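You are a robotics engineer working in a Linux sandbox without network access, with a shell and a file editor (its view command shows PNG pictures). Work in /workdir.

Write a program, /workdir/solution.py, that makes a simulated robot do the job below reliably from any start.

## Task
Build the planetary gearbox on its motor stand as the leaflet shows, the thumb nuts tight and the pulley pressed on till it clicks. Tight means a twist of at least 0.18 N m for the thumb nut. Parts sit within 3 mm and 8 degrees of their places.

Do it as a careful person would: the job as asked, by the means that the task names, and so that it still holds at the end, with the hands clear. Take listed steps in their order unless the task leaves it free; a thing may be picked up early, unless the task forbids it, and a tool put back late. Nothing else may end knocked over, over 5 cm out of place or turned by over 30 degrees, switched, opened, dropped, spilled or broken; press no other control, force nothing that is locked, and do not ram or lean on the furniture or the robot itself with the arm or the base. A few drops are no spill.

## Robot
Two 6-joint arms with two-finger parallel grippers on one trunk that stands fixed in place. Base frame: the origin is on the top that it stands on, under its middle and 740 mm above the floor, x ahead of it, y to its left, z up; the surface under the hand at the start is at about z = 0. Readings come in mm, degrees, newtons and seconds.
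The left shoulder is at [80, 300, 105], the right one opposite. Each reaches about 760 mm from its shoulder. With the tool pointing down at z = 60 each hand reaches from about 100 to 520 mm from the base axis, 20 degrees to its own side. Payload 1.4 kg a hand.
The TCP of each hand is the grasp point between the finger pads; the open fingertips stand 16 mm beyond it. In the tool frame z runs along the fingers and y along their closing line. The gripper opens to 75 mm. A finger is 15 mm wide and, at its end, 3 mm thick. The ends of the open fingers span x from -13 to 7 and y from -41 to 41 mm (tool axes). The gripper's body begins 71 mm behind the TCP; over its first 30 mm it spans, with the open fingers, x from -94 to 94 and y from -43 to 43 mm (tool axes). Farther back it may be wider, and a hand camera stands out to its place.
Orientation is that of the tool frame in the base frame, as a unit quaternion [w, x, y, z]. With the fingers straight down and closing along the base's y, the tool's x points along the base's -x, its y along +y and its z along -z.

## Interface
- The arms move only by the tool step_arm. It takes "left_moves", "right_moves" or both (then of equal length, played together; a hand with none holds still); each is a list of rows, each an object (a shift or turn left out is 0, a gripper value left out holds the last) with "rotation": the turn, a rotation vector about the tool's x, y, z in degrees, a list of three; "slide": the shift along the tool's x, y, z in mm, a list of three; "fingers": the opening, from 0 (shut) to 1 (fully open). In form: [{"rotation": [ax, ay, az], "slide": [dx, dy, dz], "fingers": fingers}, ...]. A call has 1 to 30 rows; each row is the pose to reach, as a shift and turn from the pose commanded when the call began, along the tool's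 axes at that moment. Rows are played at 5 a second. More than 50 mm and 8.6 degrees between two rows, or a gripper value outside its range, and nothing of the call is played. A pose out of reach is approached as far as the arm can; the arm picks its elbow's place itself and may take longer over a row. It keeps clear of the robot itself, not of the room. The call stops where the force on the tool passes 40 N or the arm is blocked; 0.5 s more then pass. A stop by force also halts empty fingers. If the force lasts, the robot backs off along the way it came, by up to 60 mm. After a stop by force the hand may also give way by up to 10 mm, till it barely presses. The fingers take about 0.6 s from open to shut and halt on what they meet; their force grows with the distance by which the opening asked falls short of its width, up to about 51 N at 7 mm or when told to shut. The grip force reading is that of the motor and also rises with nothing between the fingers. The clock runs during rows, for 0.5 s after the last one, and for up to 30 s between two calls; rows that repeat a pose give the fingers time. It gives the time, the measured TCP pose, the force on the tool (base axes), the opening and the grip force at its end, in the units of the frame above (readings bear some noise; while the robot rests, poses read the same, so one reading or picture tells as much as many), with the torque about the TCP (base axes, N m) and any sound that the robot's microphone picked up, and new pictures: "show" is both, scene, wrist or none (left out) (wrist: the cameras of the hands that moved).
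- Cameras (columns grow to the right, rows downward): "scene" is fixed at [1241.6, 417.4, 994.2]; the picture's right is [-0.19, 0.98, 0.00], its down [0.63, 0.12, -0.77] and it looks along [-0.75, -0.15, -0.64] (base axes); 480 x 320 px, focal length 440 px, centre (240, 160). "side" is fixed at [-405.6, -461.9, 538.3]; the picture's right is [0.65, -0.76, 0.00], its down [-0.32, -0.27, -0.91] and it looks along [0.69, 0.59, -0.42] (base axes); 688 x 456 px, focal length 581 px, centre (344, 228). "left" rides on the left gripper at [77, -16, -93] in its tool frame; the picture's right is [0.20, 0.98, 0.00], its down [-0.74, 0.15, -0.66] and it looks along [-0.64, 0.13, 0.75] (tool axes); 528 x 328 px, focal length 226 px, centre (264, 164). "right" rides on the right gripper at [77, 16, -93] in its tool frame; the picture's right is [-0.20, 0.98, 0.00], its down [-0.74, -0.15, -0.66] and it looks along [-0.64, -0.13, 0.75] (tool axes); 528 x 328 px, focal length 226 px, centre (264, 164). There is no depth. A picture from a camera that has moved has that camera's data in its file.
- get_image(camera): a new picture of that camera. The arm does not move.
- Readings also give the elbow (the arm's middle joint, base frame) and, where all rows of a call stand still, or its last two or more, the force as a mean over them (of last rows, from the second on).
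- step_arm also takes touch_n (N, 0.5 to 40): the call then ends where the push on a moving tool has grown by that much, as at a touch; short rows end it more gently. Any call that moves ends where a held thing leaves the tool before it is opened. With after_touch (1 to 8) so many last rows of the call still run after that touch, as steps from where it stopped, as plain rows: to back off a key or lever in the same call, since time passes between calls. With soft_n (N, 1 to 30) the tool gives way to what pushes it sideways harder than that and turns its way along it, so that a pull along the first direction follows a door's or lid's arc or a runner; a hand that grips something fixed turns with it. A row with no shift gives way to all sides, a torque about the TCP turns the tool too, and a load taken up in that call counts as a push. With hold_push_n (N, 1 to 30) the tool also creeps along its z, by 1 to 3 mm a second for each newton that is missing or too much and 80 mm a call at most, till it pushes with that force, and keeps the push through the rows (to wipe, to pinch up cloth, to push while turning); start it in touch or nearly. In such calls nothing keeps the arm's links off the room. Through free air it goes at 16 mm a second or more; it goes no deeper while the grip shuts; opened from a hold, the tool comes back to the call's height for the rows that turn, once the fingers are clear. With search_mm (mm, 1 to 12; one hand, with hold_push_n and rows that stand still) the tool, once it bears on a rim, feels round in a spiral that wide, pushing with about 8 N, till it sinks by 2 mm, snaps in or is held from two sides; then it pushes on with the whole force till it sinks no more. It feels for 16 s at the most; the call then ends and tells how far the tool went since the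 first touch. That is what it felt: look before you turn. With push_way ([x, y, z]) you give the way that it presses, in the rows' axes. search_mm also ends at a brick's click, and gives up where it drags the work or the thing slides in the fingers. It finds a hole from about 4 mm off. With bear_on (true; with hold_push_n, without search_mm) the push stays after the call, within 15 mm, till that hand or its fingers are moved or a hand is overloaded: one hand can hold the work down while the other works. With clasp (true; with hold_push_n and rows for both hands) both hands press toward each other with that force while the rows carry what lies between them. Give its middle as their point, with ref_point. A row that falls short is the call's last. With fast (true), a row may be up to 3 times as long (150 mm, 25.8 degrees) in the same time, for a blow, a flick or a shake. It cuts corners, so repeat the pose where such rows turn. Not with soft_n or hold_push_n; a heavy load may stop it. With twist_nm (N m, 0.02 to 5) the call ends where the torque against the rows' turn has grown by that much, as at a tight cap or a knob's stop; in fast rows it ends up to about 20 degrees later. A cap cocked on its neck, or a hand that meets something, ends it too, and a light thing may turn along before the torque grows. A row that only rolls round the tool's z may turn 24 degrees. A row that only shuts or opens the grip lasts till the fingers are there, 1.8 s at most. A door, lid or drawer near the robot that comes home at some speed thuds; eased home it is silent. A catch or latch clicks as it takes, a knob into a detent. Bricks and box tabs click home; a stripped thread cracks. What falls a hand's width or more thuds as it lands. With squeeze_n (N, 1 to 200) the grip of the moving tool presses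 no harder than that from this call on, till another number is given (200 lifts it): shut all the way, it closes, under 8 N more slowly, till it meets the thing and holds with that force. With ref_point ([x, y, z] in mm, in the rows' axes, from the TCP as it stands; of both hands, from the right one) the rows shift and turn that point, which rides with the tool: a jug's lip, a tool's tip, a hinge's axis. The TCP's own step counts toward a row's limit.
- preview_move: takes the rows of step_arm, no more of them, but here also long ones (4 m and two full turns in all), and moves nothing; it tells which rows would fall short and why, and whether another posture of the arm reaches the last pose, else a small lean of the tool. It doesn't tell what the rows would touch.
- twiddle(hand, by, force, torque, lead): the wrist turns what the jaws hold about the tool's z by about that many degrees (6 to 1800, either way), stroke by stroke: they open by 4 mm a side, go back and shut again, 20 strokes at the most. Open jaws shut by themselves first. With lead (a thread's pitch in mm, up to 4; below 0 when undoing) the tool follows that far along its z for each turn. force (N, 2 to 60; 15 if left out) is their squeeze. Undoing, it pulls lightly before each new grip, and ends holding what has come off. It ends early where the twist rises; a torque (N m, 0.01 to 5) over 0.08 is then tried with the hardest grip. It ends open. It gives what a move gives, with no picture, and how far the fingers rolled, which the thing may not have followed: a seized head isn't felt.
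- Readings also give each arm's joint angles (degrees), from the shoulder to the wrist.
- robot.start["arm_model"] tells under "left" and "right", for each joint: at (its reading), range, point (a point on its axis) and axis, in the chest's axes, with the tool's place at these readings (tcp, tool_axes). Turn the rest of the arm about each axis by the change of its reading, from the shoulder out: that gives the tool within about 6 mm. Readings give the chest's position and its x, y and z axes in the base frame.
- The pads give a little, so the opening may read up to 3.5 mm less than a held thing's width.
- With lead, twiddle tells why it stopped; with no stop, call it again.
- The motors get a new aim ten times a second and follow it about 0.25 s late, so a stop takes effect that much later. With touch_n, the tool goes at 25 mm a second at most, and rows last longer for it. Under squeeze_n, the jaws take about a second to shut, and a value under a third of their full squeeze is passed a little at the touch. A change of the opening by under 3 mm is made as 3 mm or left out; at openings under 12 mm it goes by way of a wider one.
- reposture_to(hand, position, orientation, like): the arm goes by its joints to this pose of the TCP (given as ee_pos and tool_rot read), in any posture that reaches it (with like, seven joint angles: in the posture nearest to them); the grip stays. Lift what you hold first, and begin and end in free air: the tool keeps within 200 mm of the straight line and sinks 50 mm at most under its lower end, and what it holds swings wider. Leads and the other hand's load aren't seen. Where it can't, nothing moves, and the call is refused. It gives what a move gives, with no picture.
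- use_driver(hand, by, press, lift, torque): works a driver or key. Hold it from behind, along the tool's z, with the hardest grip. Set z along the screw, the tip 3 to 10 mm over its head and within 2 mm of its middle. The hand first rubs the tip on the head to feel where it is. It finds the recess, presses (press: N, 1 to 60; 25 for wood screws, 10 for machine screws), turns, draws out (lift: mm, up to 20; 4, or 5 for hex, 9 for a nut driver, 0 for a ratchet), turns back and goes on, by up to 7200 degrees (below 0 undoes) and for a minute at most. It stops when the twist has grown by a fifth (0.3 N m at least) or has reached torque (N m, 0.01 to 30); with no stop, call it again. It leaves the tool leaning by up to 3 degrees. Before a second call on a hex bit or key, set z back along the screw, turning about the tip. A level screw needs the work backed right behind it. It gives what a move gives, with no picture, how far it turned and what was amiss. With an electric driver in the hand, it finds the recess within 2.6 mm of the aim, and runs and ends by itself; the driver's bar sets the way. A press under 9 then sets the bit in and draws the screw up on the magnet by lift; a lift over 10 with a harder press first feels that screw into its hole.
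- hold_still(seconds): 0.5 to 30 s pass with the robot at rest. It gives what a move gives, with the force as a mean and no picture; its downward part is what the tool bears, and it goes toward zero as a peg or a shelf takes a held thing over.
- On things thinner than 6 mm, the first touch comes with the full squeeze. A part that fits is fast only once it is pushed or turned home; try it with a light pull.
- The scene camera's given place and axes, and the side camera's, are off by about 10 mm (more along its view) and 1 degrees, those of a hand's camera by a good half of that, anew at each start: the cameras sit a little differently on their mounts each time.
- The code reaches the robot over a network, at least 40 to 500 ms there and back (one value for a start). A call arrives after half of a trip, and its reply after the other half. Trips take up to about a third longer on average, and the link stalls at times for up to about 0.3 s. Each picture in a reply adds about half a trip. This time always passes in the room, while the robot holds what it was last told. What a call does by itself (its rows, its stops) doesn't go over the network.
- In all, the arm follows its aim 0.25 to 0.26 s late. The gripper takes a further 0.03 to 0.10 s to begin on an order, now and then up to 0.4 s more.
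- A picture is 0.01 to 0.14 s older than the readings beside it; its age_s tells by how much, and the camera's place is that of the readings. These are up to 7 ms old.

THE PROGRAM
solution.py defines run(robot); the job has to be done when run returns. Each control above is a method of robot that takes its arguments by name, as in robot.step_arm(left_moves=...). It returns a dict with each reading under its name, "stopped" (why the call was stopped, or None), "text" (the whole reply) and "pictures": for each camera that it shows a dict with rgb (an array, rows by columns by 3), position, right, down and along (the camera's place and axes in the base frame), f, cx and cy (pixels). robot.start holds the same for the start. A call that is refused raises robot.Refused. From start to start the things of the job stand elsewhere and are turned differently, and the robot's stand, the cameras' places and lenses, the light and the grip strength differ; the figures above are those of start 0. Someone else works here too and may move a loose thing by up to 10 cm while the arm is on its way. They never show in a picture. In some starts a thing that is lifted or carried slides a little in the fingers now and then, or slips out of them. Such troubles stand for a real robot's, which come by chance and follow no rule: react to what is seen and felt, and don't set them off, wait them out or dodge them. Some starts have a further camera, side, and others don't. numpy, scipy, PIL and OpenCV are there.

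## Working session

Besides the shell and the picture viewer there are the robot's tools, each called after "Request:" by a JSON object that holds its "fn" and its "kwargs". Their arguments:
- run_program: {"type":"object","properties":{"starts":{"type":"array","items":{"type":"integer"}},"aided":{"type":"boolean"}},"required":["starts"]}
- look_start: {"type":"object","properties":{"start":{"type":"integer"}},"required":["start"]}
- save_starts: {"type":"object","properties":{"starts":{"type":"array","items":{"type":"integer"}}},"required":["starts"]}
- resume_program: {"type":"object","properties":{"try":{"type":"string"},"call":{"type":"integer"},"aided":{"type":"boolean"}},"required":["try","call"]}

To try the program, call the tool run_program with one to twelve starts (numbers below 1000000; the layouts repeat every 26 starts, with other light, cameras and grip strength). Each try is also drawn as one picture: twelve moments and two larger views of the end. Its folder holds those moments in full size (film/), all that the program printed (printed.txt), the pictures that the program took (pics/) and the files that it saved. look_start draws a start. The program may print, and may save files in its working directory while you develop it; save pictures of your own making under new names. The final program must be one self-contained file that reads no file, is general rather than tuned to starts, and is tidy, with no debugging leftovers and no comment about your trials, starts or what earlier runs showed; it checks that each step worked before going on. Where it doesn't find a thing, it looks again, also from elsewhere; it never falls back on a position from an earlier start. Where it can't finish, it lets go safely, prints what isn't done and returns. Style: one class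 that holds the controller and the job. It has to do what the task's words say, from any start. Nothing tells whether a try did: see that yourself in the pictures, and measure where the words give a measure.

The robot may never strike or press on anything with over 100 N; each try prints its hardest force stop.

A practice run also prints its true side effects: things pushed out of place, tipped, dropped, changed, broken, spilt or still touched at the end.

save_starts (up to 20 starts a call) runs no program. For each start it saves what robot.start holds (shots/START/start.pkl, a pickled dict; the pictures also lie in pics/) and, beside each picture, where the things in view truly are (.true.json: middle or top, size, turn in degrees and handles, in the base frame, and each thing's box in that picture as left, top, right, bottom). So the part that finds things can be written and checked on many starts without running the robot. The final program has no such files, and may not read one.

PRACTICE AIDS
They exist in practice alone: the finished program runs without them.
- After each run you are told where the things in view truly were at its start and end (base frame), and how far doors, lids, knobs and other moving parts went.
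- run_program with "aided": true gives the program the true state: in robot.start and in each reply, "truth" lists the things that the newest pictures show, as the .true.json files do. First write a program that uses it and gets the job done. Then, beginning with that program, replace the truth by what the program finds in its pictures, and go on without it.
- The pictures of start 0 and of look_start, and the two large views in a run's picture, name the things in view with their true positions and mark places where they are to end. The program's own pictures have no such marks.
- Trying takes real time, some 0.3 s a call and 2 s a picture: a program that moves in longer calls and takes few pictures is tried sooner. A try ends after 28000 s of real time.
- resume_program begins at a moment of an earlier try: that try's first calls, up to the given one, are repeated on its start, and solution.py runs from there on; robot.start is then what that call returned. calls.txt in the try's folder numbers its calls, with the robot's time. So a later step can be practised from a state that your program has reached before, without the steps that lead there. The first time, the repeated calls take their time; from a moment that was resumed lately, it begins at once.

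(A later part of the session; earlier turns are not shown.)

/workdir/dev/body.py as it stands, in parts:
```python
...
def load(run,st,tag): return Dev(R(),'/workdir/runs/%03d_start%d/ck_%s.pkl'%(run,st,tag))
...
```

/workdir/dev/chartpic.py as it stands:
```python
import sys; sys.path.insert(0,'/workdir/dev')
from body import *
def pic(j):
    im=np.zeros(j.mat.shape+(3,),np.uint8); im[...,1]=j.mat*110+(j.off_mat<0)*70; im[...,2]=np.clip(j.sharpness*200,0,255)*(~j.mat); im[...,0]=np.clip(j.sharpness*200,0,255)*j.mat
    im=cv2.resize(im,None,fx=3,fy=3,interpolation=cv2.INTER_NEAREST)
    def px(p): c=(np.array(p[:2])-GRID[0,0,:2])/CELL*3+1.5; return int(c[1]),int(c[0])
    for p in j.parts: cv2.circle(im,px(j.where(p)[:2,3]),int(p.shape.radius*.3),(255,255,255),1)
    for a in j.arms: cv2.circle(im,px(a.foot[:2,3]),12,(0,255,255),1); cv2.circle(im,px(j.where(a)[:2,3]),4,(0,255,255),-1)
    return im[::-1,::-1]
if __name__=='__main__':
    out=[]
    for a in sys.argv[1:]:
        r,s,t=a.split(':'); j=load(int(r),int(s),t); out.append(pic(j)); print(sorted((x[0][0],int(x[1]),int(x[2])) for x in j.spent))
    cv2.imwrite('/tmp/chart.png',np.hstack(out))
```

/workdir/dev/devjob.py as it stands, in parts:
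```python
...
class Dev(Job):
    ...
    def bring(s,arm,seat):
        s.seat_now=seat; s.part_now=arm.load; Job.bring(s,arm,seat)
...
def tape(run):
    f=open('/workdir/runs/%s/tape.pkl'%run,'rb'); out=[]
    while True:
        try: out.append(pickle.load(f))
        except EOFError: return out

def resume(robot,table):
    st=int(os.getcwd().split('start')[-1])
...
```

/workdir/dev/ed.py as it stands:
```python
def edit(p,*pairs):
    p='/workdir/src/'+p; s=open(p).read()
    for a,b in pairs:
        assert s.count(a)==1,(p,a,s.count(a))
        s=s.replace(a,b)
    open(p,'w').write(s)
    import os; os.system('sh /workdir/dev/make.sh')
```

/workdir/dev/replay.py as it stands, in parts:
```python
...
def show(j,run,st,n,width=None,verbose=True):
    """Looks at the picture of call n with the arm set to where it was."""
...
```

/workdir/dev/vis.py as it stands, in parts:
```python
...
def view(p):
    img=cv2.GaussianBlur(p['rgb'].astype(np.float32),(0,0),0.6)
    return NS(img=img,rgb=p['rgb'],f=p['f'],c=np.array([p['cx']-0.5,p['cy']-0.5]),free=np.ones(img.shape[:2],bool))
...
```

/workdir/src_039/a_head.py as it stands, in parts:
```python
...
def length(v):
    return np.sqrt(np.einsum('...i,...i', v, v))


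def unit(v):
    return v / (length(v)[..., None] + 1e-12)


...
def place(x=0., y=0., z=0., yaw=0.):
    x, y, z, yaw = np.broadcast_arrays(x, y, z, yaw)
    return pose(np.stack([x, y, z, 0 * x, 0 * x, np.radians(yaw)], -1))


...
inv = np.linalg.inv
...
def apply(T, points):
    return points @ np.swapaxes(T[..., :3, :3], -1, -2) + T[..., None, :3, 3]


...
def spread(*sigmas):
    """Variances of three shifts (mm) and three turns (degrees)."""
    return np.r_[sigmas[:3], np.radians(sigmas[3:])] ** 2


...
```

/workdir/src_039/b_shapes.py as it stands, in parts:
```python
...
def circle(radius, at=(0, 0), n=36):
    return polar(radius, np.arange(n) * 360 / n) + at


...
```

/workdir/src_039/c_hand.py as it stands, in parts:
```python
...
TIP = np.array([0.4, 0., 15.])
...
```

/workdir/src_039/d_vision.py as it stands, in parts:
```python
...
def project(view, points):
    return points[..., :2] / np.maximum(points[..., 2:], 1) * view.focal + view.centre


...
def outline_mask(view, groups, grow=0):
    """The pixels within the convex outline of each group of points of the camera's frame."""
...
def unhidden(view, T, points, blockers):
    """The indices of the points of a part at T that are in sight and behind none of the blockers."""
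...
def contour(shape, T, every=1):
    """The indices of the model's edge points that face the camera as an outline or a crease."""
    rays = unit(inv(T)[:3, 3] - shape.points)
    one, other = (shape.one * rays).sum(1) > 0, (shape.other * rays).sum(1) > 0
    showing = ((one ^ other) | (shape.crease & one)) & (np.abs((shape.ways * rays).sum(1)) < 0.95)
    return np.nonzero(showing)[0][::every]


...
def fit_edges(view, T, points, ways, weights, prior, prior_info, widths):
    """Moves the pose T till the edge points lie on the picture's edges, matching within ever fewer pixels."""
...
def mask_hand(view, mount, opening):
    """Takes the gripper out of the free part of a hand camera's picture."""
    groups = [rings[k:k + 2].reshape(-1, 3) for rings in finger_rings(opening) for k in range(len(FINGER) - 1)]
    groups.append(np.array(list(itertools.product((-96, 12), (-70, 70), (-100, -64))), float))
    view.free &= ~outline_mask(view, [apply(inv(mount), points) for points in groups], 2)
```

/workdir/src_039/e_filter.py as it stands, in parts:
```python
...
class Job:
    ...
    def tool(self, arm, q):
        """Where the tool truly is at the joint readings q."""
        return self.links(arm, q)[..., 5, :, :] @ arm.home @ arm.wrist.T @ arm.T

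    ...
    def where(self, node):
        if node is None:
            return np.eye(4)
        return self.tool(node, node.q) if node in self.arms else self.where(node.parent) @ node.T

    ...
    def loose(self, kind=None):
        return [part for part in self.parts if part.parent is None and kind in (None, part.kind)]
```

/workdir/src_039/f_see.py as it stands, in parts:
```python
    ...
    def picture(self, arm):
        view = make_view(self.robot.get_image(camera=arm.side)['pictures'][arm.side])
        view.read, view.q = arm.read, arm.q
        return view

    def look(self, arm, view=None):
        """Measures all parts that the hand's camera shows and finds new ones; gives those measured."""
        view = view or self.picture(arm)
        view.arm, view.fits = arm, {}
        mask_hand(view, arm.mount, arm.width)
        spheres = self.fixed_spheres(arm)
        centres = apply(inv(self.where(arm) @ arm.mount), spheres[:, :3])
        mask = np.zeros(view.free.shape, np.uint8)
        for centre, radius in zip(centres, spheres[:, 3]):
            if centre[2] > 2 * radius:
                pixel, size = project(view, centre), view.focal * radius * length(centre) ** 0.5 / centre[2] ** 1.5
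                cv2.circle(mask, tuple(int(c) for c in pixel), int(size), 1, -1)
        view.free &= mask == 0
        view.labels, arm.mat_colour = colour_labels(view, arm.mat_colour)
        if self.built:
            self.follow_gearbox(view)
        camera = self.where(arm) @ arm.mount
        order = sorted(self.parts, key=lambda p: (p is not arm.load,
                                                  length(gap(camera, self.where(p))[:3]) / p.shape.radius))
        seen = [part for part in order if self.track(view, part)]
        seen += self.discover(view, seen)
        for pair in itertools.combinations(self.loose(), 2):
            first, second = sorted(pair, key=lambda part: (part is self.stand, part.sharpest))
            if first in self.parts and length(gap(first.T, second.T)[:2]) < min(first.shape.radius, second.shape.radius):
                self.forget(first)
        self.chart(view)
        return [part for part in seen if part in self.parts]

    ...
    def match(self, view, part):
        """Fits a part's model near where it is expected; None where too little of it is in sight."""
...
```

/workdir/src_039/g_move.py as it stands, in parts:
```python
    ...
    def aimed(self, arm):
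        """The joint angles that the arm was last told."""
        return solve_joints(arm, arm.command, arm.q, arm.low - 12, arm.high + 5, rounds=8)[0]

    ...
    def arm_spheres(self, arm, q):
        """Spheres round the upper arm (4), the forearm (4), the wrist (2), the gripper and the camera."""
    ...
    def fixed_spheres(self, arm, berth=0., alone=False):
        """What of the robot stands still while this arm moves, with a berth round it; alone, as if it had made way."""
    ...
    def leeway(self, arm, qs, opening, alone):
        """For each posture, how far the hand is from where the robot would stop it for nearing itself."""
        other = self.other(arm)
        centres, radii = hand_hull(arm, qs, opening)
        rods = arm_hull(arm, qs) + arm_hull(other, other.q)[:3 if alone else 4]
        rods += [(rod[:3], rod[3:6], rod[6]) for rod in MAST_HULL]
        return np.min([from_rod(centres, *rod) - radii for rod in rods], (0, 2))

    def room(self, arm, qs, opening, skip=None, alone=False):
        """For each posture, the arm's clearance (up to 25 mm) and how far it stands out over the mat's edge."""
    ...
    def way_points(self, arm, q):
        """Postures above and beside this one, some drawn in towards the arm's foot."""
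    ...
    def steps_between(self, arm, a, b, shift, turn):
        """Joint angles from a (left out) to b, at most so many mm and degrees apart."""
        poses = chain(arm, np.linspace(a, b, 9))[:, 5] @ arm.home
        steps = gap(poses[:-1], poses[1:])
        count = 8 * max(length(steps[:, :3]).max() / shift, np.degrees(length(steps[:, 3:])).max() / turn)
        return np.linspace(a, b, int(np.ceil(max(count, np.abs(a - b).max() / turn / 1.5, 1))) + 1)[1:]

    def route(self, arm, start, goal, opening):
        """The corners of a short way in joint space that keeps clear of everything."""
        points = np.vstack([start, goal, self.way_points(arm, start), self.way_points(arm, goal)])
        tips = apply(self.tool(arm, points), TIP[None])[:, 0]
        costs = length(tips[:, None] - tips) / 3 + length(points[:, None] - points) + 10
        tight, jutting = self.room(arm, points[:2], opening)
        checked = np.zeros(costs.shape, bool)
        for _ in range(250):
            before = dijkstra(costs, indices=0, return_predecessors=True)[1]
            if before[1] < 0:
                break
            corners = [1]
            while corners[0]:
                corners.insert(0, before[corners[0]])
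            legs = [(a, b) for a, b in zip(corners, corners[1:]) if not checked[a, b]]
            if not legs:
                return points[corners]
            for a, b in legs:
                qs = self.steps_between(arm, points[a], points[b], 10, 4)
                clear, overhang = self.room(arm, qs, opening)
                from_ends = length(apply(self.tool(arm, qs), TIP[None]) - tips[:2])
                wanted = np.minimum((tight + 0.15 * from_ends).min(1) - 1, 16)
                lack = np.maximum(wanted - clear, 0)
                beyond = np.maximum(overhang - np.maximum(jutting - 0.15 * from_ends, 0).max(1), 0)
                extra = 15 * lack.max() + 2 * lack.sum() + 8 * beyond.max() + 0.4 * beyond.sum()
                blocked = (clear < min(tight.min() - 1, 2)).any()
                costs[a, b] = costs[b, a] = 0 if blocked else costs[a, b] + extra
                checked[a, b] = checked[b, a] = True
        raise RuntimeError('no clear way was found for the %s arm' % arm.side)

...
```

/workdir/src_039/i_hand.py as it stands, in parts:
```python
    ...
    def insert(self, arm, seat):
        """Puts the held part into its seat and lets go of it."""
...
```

```bash
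cd /workdir && cat > /tmp/r37.py <<'E'
import sys; sys.path.insert(0,'/workdir/dev')
from body import *
j=load(39,37,'fail2')
arm=j.arms[1]
print(arm.q, j.where(arm)[:3,3], arm.load and arm.load.kind, arm.width)
print('other',j.arms[0].q)
s=j.aimed(arm)
print('start room',j.room(arm,s[None],arm.width))
wp=j.way_points(arm,s)
c,o=j.room(arm,wp,arm.width)
for q,a,b in zip(wp,c,o):
    qs=j.steps_between(arm,s,q,10,4); cl,ov=j.room(arm,qs,arm.width)
    print(q.round(),a.round(1),b.round(),'path min',cl.min().round(1),ov.max().round(), 'leeway',j.leeway(arm,qs,arm.width,False).min().round(1))
print(arm.low,arm.high)
E
python3 /tmp/r37.py; sed -n 50,80p runs/039_start37/calls.txt | cut -c1-200
```

```text
[-52.84 -35.44 144.17  61.7   81.05 -47.48] [ 123.23 -401.98   48.66] sun 32.6
other [-15.56 -25.19  72.65  82.91  89.67   0.05]
start room (array([14.26]), array([0.]))
[-53. -36. 140.  67.  81. -47.] 19.4 0.0 path min 15.6 0.0 leeway 20.6
[-53. -36. 134.  72.  81. -47.] 25.0 0.0 path min 16.6 0.0 leeway 21.6
[-52. -34. 125.  79.  81. -47.] 25.0 0.0 path min 17.1 0.0 leeway 22.1
[-50. -35. 116.  85.  83. -44.] 25.0 0.0 path min 17.7 0.0 leeway 22.7
[-47. -42. 109.  85.  86. -39.] 25.0 0.0 path min 18.4 0.0 leeway 23.4
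[-44. -53. 137.  85.  83. -38.] -30.2 0.0 path min -30.2 0.0 leeway -25.2
[-34. -73. 118.  85.  88. -24.] 21.2 22.0 path min 14.6 22.0 leeway 19.6
[ 75. -85. 131.  85.  89.  46.] -4.9 76.0 path min -34.0 90.0 leeway -24.0
[-54. -23. 124.  69.  81. -49.] 25.0 0.0 path min 20.3 0.0 leeway 25.3
[-39. -62. 148.  83.  83. -34.] -50.4 0.0 path min -50.4 0.0 leeway -45.4
[-87. -36. 141.  70.  79. -82.] -1.5 22.0 path min -2.2 22.0 leeway 2.8
[-21. -35. 141.  61.  86. -16.] -27.4 1.0 path min -27.4 1.0 leeway -22.4
[-75. -36. 134.  72.  81. -47.] 25.0 0.0 path min 15.9 0.0 leeway 20.9
[-75. -25. 112.  82.  90.   0.] 25.0 0.0 path min 10.9 0.0 leeway 15.9
[-31. -36. 134.  72.  81. -47.] 25.0 0.0 path min 15.9 0.0 leeway 20.9
[-31. -25. 112.  82.  90.   0.] 25.0 0.0 path min 10.9 0.0 leeway 15.9
[-53. -25. 112.  82.  90.   0.] 25.0 0.0 path min 10.8 0.0 leeway 15.8
[-53. -25.  72.  84.  90.   0.] 25.0 0.0 path min 17.1 0.0 leeway 22.1
[-53.   0.  75.  72.  90.   0.] 25.0 57.0 path min 17.4 57.0 leeway 22.4
[-148.  -88.   10.  -88.    2. -118.] [173. 118. 175.  88. 178. 118.]
50 137.4 s step_arm
51 137.8 s get_image
52 139.8 s step_arm
53 141.3 s step_arm
54 141.8 s get_image
55 146.6 s step_arm
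56 148.2 s step_arm
57 148.6 s get_image
58 152.8 s step_arm
59 153.3 s get_image
60 157.7 s step_arm
61 159.0 s step_arm
62 159.4 s get_image
63 162.2 s step_arm
64 174.9 s step_arm
65 175.3 s get_image
66 196.8 s step_arm
67 197.1 s get_image
68 210.5 s step_arm
69 211.0 s get_image
70 233.7 s step_arm
71 234.2 s get_image
72 246.7 s step_arm
73 247.1 s get_image
74 268.8 s step_arm
75 269.2 s get_image
76 282.3 s step_arm
77 282.7 s get_image
78 302.4 s step_arm
79 302.9 s get_image
80 310.4 s step_arm
```

View /workdir/runs/039_start37/film.png

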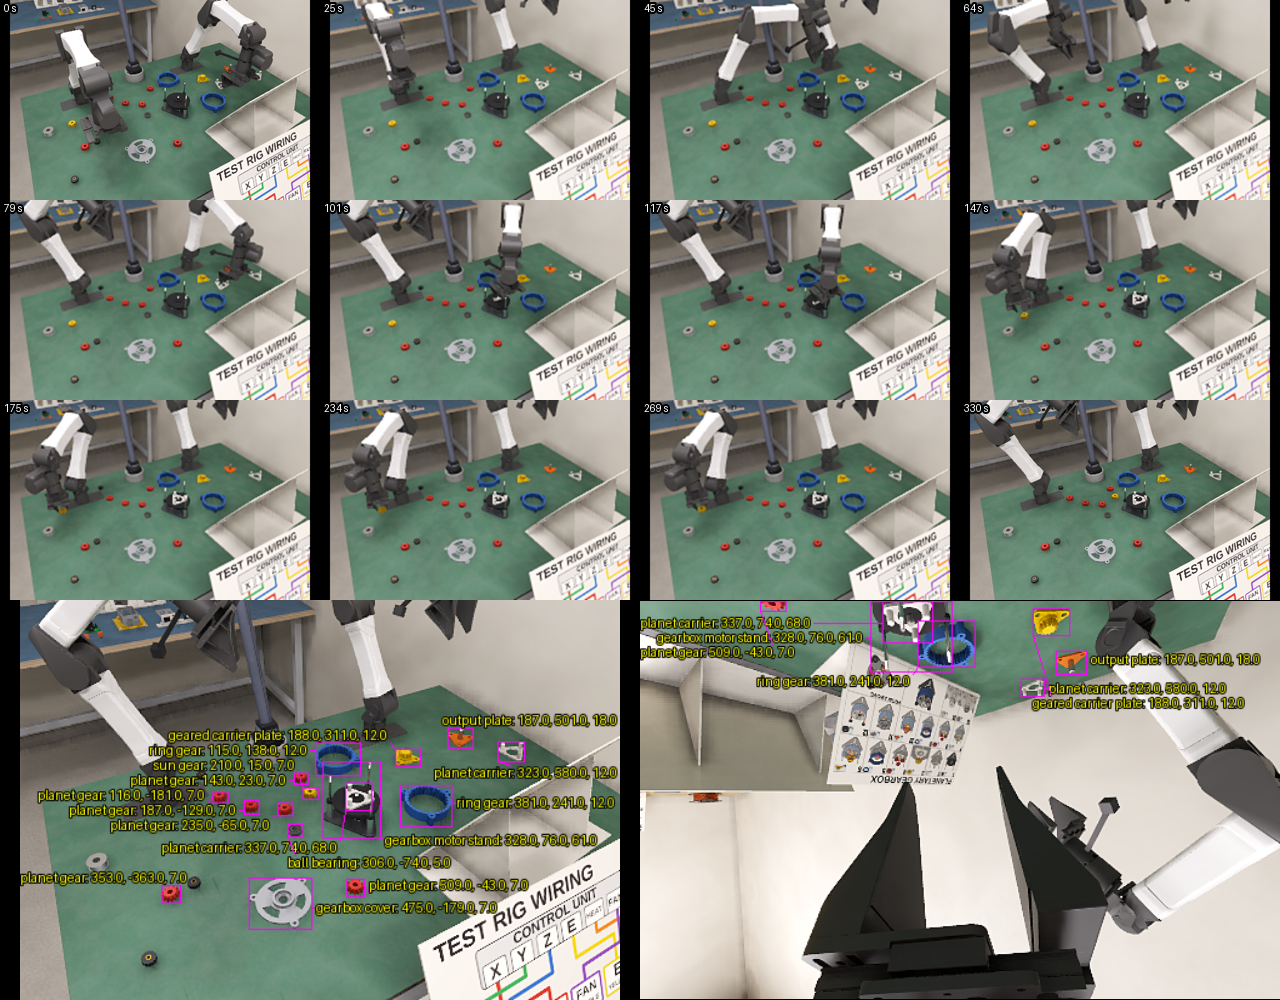

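```bash
cd /workdir && cat > /tmp/r37.py <<'E'
import sys; sys.path.insert(0,'/workdir/dev')
from body import *
import time
j=load(39,37,'fail2')
arm=j.arms[1]; seat=j.seat
def route(self, arm, start, goal, opening):
        print('route',arm.side,start.round(),goal.round())
        points = np.vstack([start, goal, self.way_points(arm, start), self.way_points(arm, goal)])
        tips = apply(self.tool(arm, points), TIP[None])[:, 0]
        costs = length(tips[:, None] - tips) / 3 + length(points[:, None] - points) + 10
        tight, jutting = self.room(arm, points[:2], opening); print(tight,jutting)
        checked = np.zeros(costs.shape, bool); t0=time.time()
        for it in range(2500):
            dist,before = dijkstra(costs, indices=0, return_predecessors=True)
            if before[1] < 0:
                print('disconnected',it); break
            corners = [1]
            while corners[0]:
                corners.insert(0, before[corners[0]])
            legs = [(a, b) for a, b in zip(corners, corners[1:]) if not checked[a, b]]
            if not legs:
                print('found',it,corners,dist[1],time.time()-t0, points[corners].round()); raise SystemExit
            for a, b in legs:
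                qs = self.steps_between(arm, points[a], points[b], 10, 4)
                clear, overhang = self.room(arm, qs, opening)
                from_ends = length(apply(self.tool(arm, qs), TIP[None]) - tips[:2])
                wanted = np.minimum((tight + 0.15 * from_ends).min(1) - 1, 16)
                lack = np.maximum(wanted - clear, 0)
                beyond = np.maximum(overhang - np.maximum(jutting - 0.15 * from_ends, 0).max(1), 0)
                extra = 15 * lack.max() + 2 * lack.sum() + 8 * beyond.max() + 0.4 * beyond.sum()
                blocked = (clear < min(tight.min() - 1, 2)).any()
                costs[a, b] = costs[b, a] = 0 if blocked else costs[a, b] + extra
                checked[a, b] = checked[b, a] = True
                if it%25==0: print(it,a,b,blocked,round(extra),dist[1].round())
        raise SystemExit
Dev.route=route
j.bring(arm,seat)
E
python3 /tmp/r37.py; python3 dev/chartpic.py 39:37:fail2
```

```text
route right [-53. -36. 144.  62.  81. -47.] [52. 44. 46. 79. 94. 38.]
[14.26 12.89] [0. 0.]
0 0 1 False 1733 366.0
25 0 39 False 1760 434.0
25 39 1 False 0 434.0
50 3 31 False 1614 457.0
75 0 25 False 1576 476.0
75 25 1 False 0 476.0
100 17 31 False 1677 490.0
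125 17 24 False 1414 504.0
150 4 25 False 1363 516.0
175 17 33 False 1516 529.0
200 16 11 True 1746 546.0
200 11 23 True 4164 546.0
225 14 32 True 2071 560.0
250 19 22 False 1182 581.0
275 18 34 False 1181 607.0
275 34 25 False 1280 607.0
300 10 12 True 915 642.0
300 12 26 True 1876 642.0
325 17 7 True 1147 691.0
325 7 25 True 2358 691.0
350 17 12 True 582 831.0
350 12 33 False 1396 831.0
found 363 [np.int32(0), np.int32(19), np.int32(38), 1] 1002.5603071134681 15.308735609054565 [[-53. -36. 144.  62.  81. -47.]
 [-53. -25.  72.  84.  90.   0.]
 [ 52. -25.  72.  84.  90.   0.]
 [ 52.  44.  46.  79.  94.  38.]]
[('l', -60, -25), ('r', 0, 32), ('r', 80, -25), ('r', 80, 32), ('r', 100, -25), ('r', 120, -25)]
```

View /tmp/chart.png

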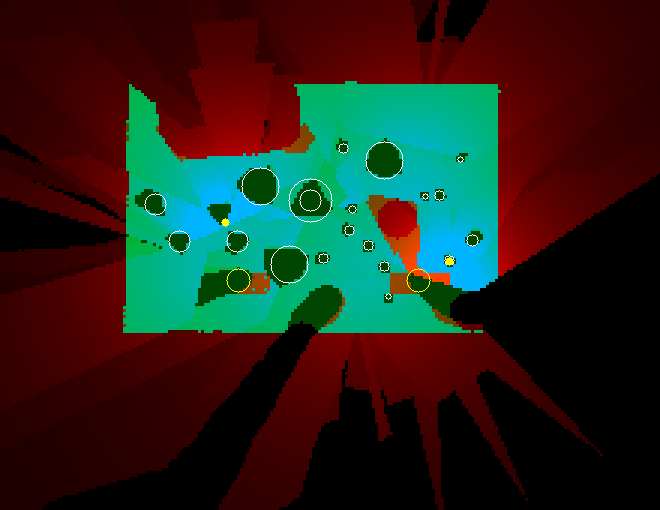

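```bash
cd /workdir && ls runs/039_start37/look | head -40; cat dev/sheet.py; python3 - <<'E'
import cv2,numpy as np
ims=[cv2.resize(cv2.imread('/workdir/runs/039_start37/look/%03d.jpg'%k),None,fx=0.5,fy=0.5) for k in range(19,25)]
cv2.imwrite('/tmp/s.png',np.vstack([np.hstack(ims[:3]),np.hstack(ims[3:])]))
E
```

```text
001.jpg
002.jpg
003.jpg
004.jpg
005.jpg
006.jpg
007.jpg
008.jpg
009.jpg
010.jpg
011.jpg
012.jpg
013.jpg
014.jpg
015.jpg
016.jpg
017.jpg
018.jpg
019.jpg
020.jpg
021.jpg
022.jpg
023.jpg
024.jpg
025.jpg
026.jpg
027.jpg
028.jpg
029.jpg
030.jpg
031.jpg
032.jpg
033.jpg
034.jpg
035.jpg
import sys, cv2, numpy as np, glob
def sheet(ims,out,cols=3,scale=1,rot=False):
    ims=[cv2.rotate(i,cv2.ROTATE_180) if rot else i for i in ims]
    ims=[cv2.resize(i,None,fx=scale,fy=scale,interpolation=cv2.INTER_CUBIC) for i in ims]
    H=max(i.shape[0] for i in ims); W=max(i.shape[1] for i in ims)
    ims=[cv2.copyMakeBorder(i,0,H-i.shape[0],0,W-i.shape[1],cv2.BORDER_CONSTANT) for i in ims]
    while len(ims)%cols: ims.append(ims[0]*0)
    cv2.imwrite(out,np.vstack([np.hstack(ims[j:j+cols]) for j in range(0,len(ims),cols)]))
if __name__=='__main__':
    out=sys.argv[1]; cols=int(sys.argv[2]); sc=float(sys.argv[3]); rot=int(sys.argv[4])
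    sheet([cv2.imread(f) for f in sys.argv[5:]],out,cols,sc,rot)
```

View /tmp/s.png

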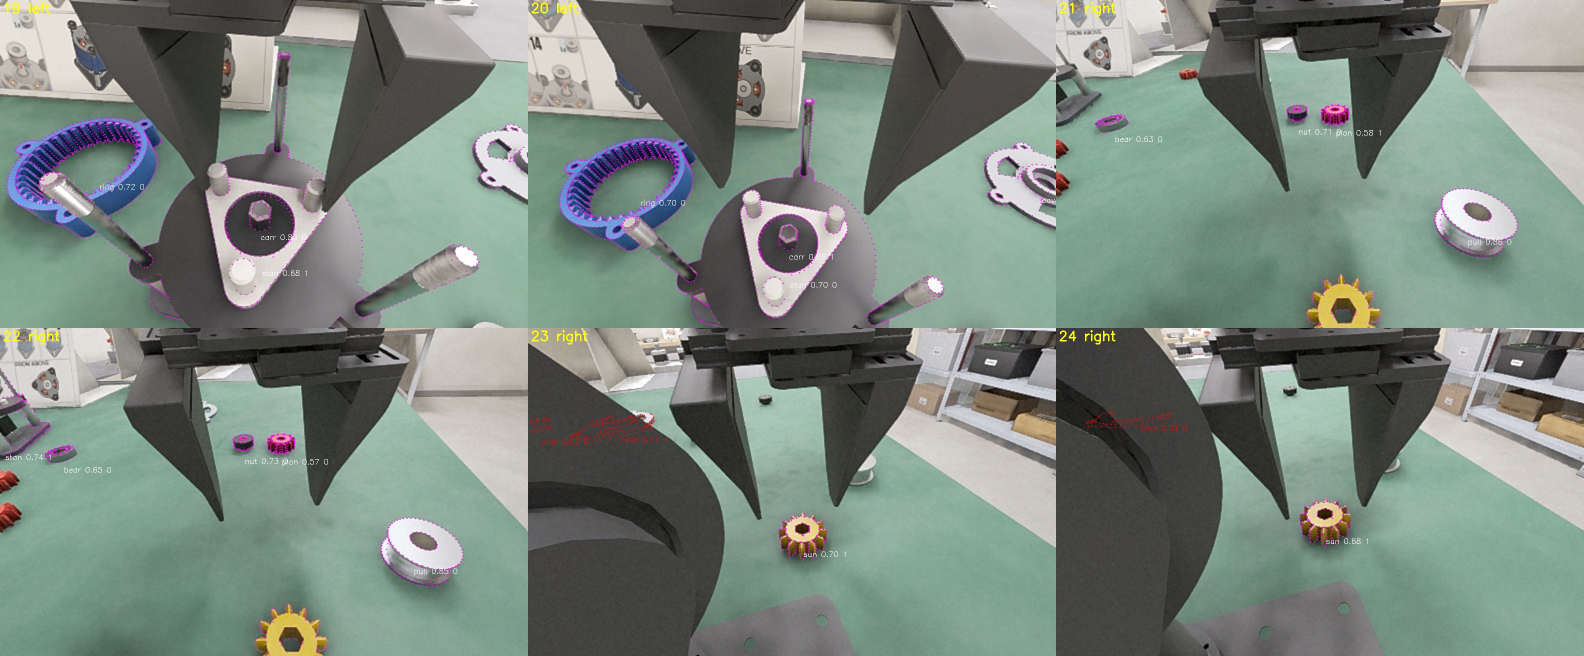

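```bash
cd /workdir && cat dev/replay.py dev/gamma.py | head -70; ls runs/039_start49/pics | head -8; ls runs/039_start49/pics | wc -l; sed -n 60,82p runs/039_start49/calls.txt; du -sh runs; df -h /workdir | tail -1
```

```text
import sys; sys.path.insert(0,'/workdir/dev')
from gamma import *
def show(j,run,st,n,width=None,verbose=True):
    """Looks at the picture of call n with the arm set to where it was."""
    d,side=picture(run,st,n)
    if d is None: return
    arm=j.arms[side=='right']; v=make_view(d); v.rgb=d['rgb']; read=v.told@inv(arm.told)
    q=solve_joints(arm,read,j.first_guess(arm,read),arm.low-12,arm.high+5,rounds=40)[0]; j.set_reading(arm,read,q)
    if width: arm.width=width
    j.verbose=verbose; return arm,v,j.look(arm,v)
import sys; sys.path.insert(0,'/workdir/dev')
from body import *
import glob
def picture(run,st,n):
    D='/workdir/runs/%03d_start%d/'%(run,st); calls=[int(l.split()[0]) for l in open(D+'calls.txt') if 'get_image' in l]
    if n not in calls: return None,None
    f=sorted(glob.glob(D+'pics/*.png'),key=lambda p:int(os.path.basename(p).split('_')[0]))[4+calls.index(n):]
    d=json.load(open(f[0][:-3]+'json')); d['rgb']=cv2.imread(f[0])[:,:,::-1]; return d,f[0][:-4].split('_')[-1]
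if __name__=='__main__':
  for st in map(int,sys.argv[1:]):
    res={}
    for k in range(1,15):
        if not os.path.exists('/workdir/runs/032_start%d/ck_%02d.pkl'%(st,k)): continue
        j=load(32,st,'%02d'%k); d,side=picture(32,st,j.robot.n)
        if d is None: continue
        arm=j.arms[side=='right']
        for p in j.built[1:]:
            kind,base,at,h,turn,e=LEAFLET[j.built.index(p)-1]; p.T=place(*at,h+0.2*(kind=='planet'),yaw_of(p.T))
        for g in 1,1.5,2.2:
            v=make_view(d); v.arm=arm; mask_hand(v,arm.mount,arm.width); v.labels,_=colour_labels(v,arm.mat_colour)
            lin=cv2.GaussianBlur(np.float32(150*(d['rgb']/150.)**g/g**0.5),(0,0),0.6)
            out={}
            for p in j.built:
                f=j.match(v,p)
                if not f or f.exposed<0.45 or f.score<0.4: continue
                sh=p.shape; T0=j.relation(arm,p)[0]; bl=j.blockers(v,p,T0); i=contour(sh,f.T); i=i[unhidden(v,f.T,sh.points[i],[(sh,f.T)]+bl)]
                keep=v.image; v.image=lin
                ff=fit_edges(v,f.T,sh.points[i],sh.ways[i],sh.weights[i],T0,np.diag(1/spread(5,5,5,.1,.1,3)),(1.1,0.8,0.8)); v.image=keep
                c=np.array([[0,0,sh.height/2]]); out[p.number]=(p.kind,100*(length(apply(ff.T,c))/length(apply(T0,c))-1)[0])
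            for kind,e in out.values(): res.setdefault((kind,g),[]).append(e)
    print(st,' | '.join('%s %s'%(kind[:4],' '.join('%.1f'%np.mean(res[kind,g]) for g in (1,1.5,2.2))+' sd '+' '.join('%.1f'%np.std(res[kind,g]) for g in (1,2.2))) for kind in j.shapes if (kind,1) in res),flush=True)
000_left.json
000_left.png
000_right.json
000_right.png
000_scene.json
000_scene.png
000_side.json
000_side.png
298
60 165.9 s get_image
61 169.6 s step_arm
62 169.8 s get_image
63 171.4 s step_arm
64 172.6 s step_arm
65 175.3 s step_arm
66 175.5 s get_image
67 186.6 s step_arm
68 187.9 s step_arm
69 188.1 s get_image
70 191.9 s step_arm
71 192.1 s get_image
72 196.2 s step_arm
73 197.8 s step_arm
74 198.0 s get_image
75 200.3 s step_arm
76 210.2 s step_arm
77 211.7 s step_arm
78 211.9 s get_image
79 216.8 s step_arm
80 217.0 s get_image
81 220.7 s step_arm
82 227.4 s step_arm
16G	runs
/dev/vda        252G   18G   65G  22% /
```

```bash
cd /workdir && python3 - <<'E'
import sys; sys.path.insert(0,'/workdir/dev')
from ed import edit
edit('f_see.py',('''        spheres = self.fixed_spheres(arm)
        centres = apply(inv(self.where(arm) @ arm.mount), spheres[:, :3])
        mask = np.zeros(view.free.shape, np.uint8)
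        for centre, radius in zip(centres, spheres[:, 3]):
            if centre[2] > 2 * radius:
                pixel, size = project(view, centre), view.focal * radius * length(centre) ** 0.5 / centre[2] ** 1.5
                cv2.circle(mask, tuple(int(c) for c in pixel), int(size), 1, -1)
        view.free &= mask == 0
''','''        spheres = np.vstack([self.fixed_spheres(arm), np.column_stack(self.arm_spheres(arm, arm.q))[:4]])
        mask_spheres(view, apply(inv(self.where(arm) @ arm.mount), spheres[:, :3]), spheres[:, 3])
'''))
edit('d_vision.py',('''    view.free &= ~outline_mask(view, [apply(inv(mount), points) for points in groups], 2)
''','''    view.free &= ~outline_mask(view, [apply(inv(mount), points) for points in groups], 2)


def mask_spheres(view, centres, radii):
    """Takes what spheres in the camera's frame cover out of the free part of the picture."""
    height, width = view.free.shape
    pixels = np.stack(np.meshgrid(np.arange(2, width + 2, 4), np.arange(2, height + 2, 4)), -1) - view.centre
    rays = unit(np.dstack([pixels, np.full(pixels.shape[:2], view.focal)]))
    covered = (rays @ centres.T > np.sqrt(np.maximum(length(centres) ** 2 - radii ** 2, 100))).any(-1)
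    view.free &= ~covered.repeat(4, 0).repeat(4, 1)[:height, :width]
'''))
edit('g_move.py',('''        for _ in range(250):
            before = dijkstra(costs, indices=0, return_predecessors=True)[1]
            if before[1] < 0:
                break
''','''        while True:
            before = dijkstra(costs, indices=0, return_predecessors=True)[1]
            if before[1] < 0:
                raise RuntimeError('no clear way was found for the %s arm' % arm.side)
'''),('''                checked[a, b] = checked[b, a] = True
        raise RuntimeError('no clear way was found for the %s arm' % arm.side)
''','''                checked[a, b] = checked[b, a] = True
'''))
E
cat > /tmp/m37.py <<'E'
import sys; sys.path.insert(0,'/workdir/dev')
from replay import *
os.chdir('/tmp')
j=load(39,37,'fail1'); ims=[]
for n,w in (54,47.5),(57,47.5),(59,47.5),(62,32.6):
    arm,v,seen=show(j,39,37,n,w)
    im=v.rgb[:,:,::-1].copy(); im[~v.free]=im[~v.free]//2+np.uint8([0,0,90]); ims.append(cv2.rotate(im,cv2.ROTATE_180))
cv2.imwrite('/tmp/s.png',np.vstack([np.hstack(ims[:2]),np.hstack(ims[2:])]))
print(sorted(p.kind for p in j.parts))
E
python3 /tmp/m37.py
```

```text
 look 22 r [-28. -25. 139.  58.  80. -50.] st76 su72 pu85 pl55 nu72 be64  
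 look 23 r [-52. -35. 143.  63.  81. -47.] su69 BAD ['cover 0.19 c1.00 s0 e0.6 x0.5']
 look 24 r [-52. -35. 147.  59.  82. -47.] su68  
 look 25 r [-53. -35. 150.  55.  81. -48.] su68  
['bearing', 'carrier', 'carrier', 'cover', 'geared plate', 'nut', 'nut', 'nut', 'output plate', 'planet', 'planet', 'planet', 'planet', 'planet', 'planet', 'pulley', 'ring', 'ring', 'stand', 'sun']
```

View /tmp/s.png

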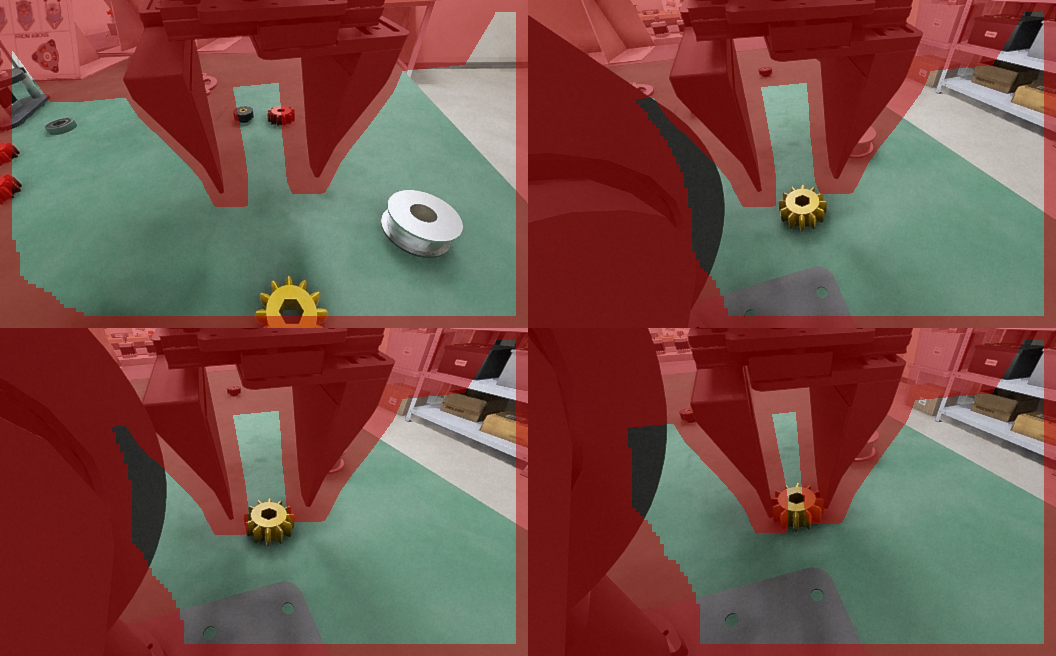

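```bash
cd /workdir && python3 - <<'E'
import sys; sys.path.insert(0,'/workdir/dev')
from ed import edit
edit('f_see.py',("spheres[:, :3]), spheres[:, 3])\n        view.labels","spheres[:, :3]), spheres[:, 3] + 8)\n        view.labels"))
E
cat > /tmp/hex.py <<'E'
import sys; sys.path.insert(0,'/workdir/dev')
from replay import *
os.chdir('/tmp')
def hexes(j,v,part):
    out=[]
    for t in 0,30:
        T0=part.T; part.T=T0@place(yaw=t); k=part.turn_known; part.turn_known=True
        v.free=np.ones_like(v.free); mask_hand(v,v.arm.mount,v.arm.width)
        f=j.match(v,part); part.T=T0; part.turn_known=k
        if not f: return None
        sh=part.shape; i=contour(sh,f.T); i=i[length(sh.points[i,:2])<7]; i=i[unhidden(v,f.T,sh.points[i],[(sh,f.T)])]
        g=fit_edges(v,f.T,sh.points[i],sh.ways[i],sh.weights[i],f.T,np.diag(1/spread(.2,.2,.1,.1,.1,1)),(0.8,)) if len(i)>5 else Record(score=0)
        out.append('%.3f/%.2f'%(f.merit,g.score))
    return 'x%.2f e%.2f '%(f.scale,f.exposed)+' '.join(out)
for a in sys.argv[1:]:
    run,st=map(int,a.split(':'))
    j=load(run,st,'01'); n0=j.robot.n
    sun=j.loose('sun')[0]; print(st,'known',sun.turn_known,'sharpest %.2f'%sun.sharpest)
    txt=open('/workdir/runs/%03d_start%d/printed.txt'%(run,st)).read(); txt=txt[txt.index('grasp sun'):]
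    n1=int(re.search(r'#(\d+) line up',txt).group(1))
    calls=[int(l.split()[0]) for l in open('/workdir/runs/%03d_start%d/calls.txt'%(run,st)) if 'get_image' in l]
    calls=[n for n in calls if n0<n<=n1]
    for n in calls[:-2]:
        try: arm,v,seen=show(j,run,st,n,32.7 if n==calls[-3] else 47.5,verbose=False)
        except Exception as e: print(e); continue
        if sun in seen: print('  ',n,sun.turn_known,hexes(j,v,sun))
E
python3 /tmp/hex.py 39:49 39:30 39:34 39:40 39:55 39:48 39:42 39:31 39:35 39:50 39:44 2>&1 | grep -v BAD
```

```text
49 known True sharpest 1.09
   69 True x1.47 e1.00 0.615/0.49 0.683/0.81
   71 True x1.59 e1.00 0.570/0.49 0.627/0.76
   74 True x1.73 e1.00 0.587/0.49 0.655/0.77
30 known True sharpest 1.05
   61 True x1.52 e1.00 0.663/0.90 0.605/0.61
   63 True x1.62 e1.00 0.658/0.89 0.601/0.63
   66 True x1.70 e1.00 0.630/0.89 0.566/0.61
34 known False sharpest 0.81
   51 True x1.38 e1.00 0.661/0.82 0.602/0.57
   54 True x1.38 e1.00 0.597/0.76 0.558/0.53
   56 True x1.50 e1.00 0.587/0.77 0.527/0.48
   59 True x1.61 e1.00 0.567/0.70 0.509/0.43
40 known False sharpest 0.58
   54 True x1.57 e1.00 0.646/0.83 0.621/0.71
   56 True x1.66 e1.00 0.645/0.81 0.657/0.91
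   59 True x1.70 e1.00 0.544/0.59 0.566/0.77
55 known False sharpest 0.62
   55 True x1.47 e1.00 0.681/0.84 0.636/0.61
   58 True x1.45 e1.00 0.680/0.87 0.609/0.56
   60 True x1.55 e1.00 0.679/0.87 0.616/0.53
   63 True x1.66 e1.00 0.656/0.86 0.586/0.51
48 known False sharpest 0.68
   51 True x1.35 e1.00 0.657/0.91 0.596/0.64
   53 True x1.45 e1.00 0.617/0.88 0.553/0.57
   56 True x1.55 e1.00 0.613/0.85 0.529/0.50
42 known False sharpest 0.67
   57 True x1.28 e1.00 0.683/0.80 0.637/0.59
   59 True x1.38 e1.00 0.659/0.84 0.597/0.57
   62 True x1.49 e1.00 0.629/0.80 0.566/0.52
31 known False sharpest 0.62
   62 True x1.42 e1.00 0.662/0.88 0.614/0.64
   65 True x1.42 e1.00 0.688/0.89 0.631/0.64
   67 True x1.49 e1.00 0.676/0.88 0.626/0.61
   70 True x1.58 e1.00 0.653/0.88 0.593/0.62
35 known False sharpest 0.92
   50 True x1.35 e1.00 0.643/0.77 0.594/0.52
   52 True x1.45 e1.00 0.651/0.79 0.588/0.51
   55 True x1.57 e1.00 0.615/0.77 0.562/0.51
50 known False sharpest 0.65
   52 True x1.36 e1.00 0.669/0.85 0.610/0.61
   54 True x1.47 e1.00 0.662/0.85 0.606/0.61
   57 True x1.58 e1.00 0.659/0.87 0.588/0.58
44 known False sharpest 0.66
   52 True x1.50 e1.00 0.702/0.89 0.657/0.65
   54 True x1.60 e1.00 0.702/0.87 0.659/0.69
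   57 True x1.67 e1.00 0.638/0.84 0.613/0.73
```

```bash
cd /workdir && cat > /tmp/p.py <<'E'
import sys; sys.path.insert(0,'/workdir/dev')
from gamma import *
ims=[]
for st,n in (40,54),(40,56),(40,59),(44,57),(49,69),(49,74):
    d,side=picture(39,st,n); im=cv2.rotate(np.ascontiguousarray(d['rgb'][:,:,::-1]),cv2.ROTATE_180)
    ims.append(cv2.resize(im[140:260,204:324],None,fx=3.5,fy=3.5,interpolation=cv2.INTER_CUBIC))
cv2.imwrite('/tmp/s.png',np.vstack([np.hstack(ims[:3]),np.hstack(ims[3:])]))
E
python3 /tmp/p.py; grep -v "head pan" runs/039_start40/printed.txt | sed -n '/grasp sun/,/== 02/p' | cut -c1-200
```

```text
  grasp sun left at [643.  40.] cost 15.3 tilt 45 direct False q [25. 57. 49. 29. 92.  5.]
    width 32.4 inhand [-0.23 -0.71  1.59 -0.62  0.13  0.5 ]
  grasp sun left at [175.  36.] cost 0.8 tilt 10 direct True q [ 66.   7. 116.  46.  94.  23.]
    width 32.8 inhand [-0.05 -0.27  0.18 -0.19 -0.05 -0.12]
    #82 line up [-0.38  0.02 15.48 -0.13  0.04  0.1 ] true [ 0.31 -0.48 15.5   1.  ]
    #83 sink 7.5 [-0.47 -0.23  6.87 -0.15  0.19 -0.26] 
    #84 sink -1.1 [ 0.17 -0.22  0.04 -0.05 -0.35 -0.02] 
    #85 sink -3.0 [-0.1  -0.26 -0.04 -0.23 -0.52 -0.19] 
    #86 seen [ 0.18 -0.15  0.17 -0.18 -0.55 -0.04] true [ 0.31 -0.48  0.5   0.  ]
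    #90 free [ 0.12  0.03  0.17 -0.21 -0.37  0.15] true [ 0.31 -0.48  0.5   0.  ]
  TRUE stand [384.81 229.54] -14.0 sun(0.3 -0.5 61.0 y0 t0) carr(-0.1 0.1 56.0 y59 t0)
== 02 call 90 t=198 real 149 cpu 29
```

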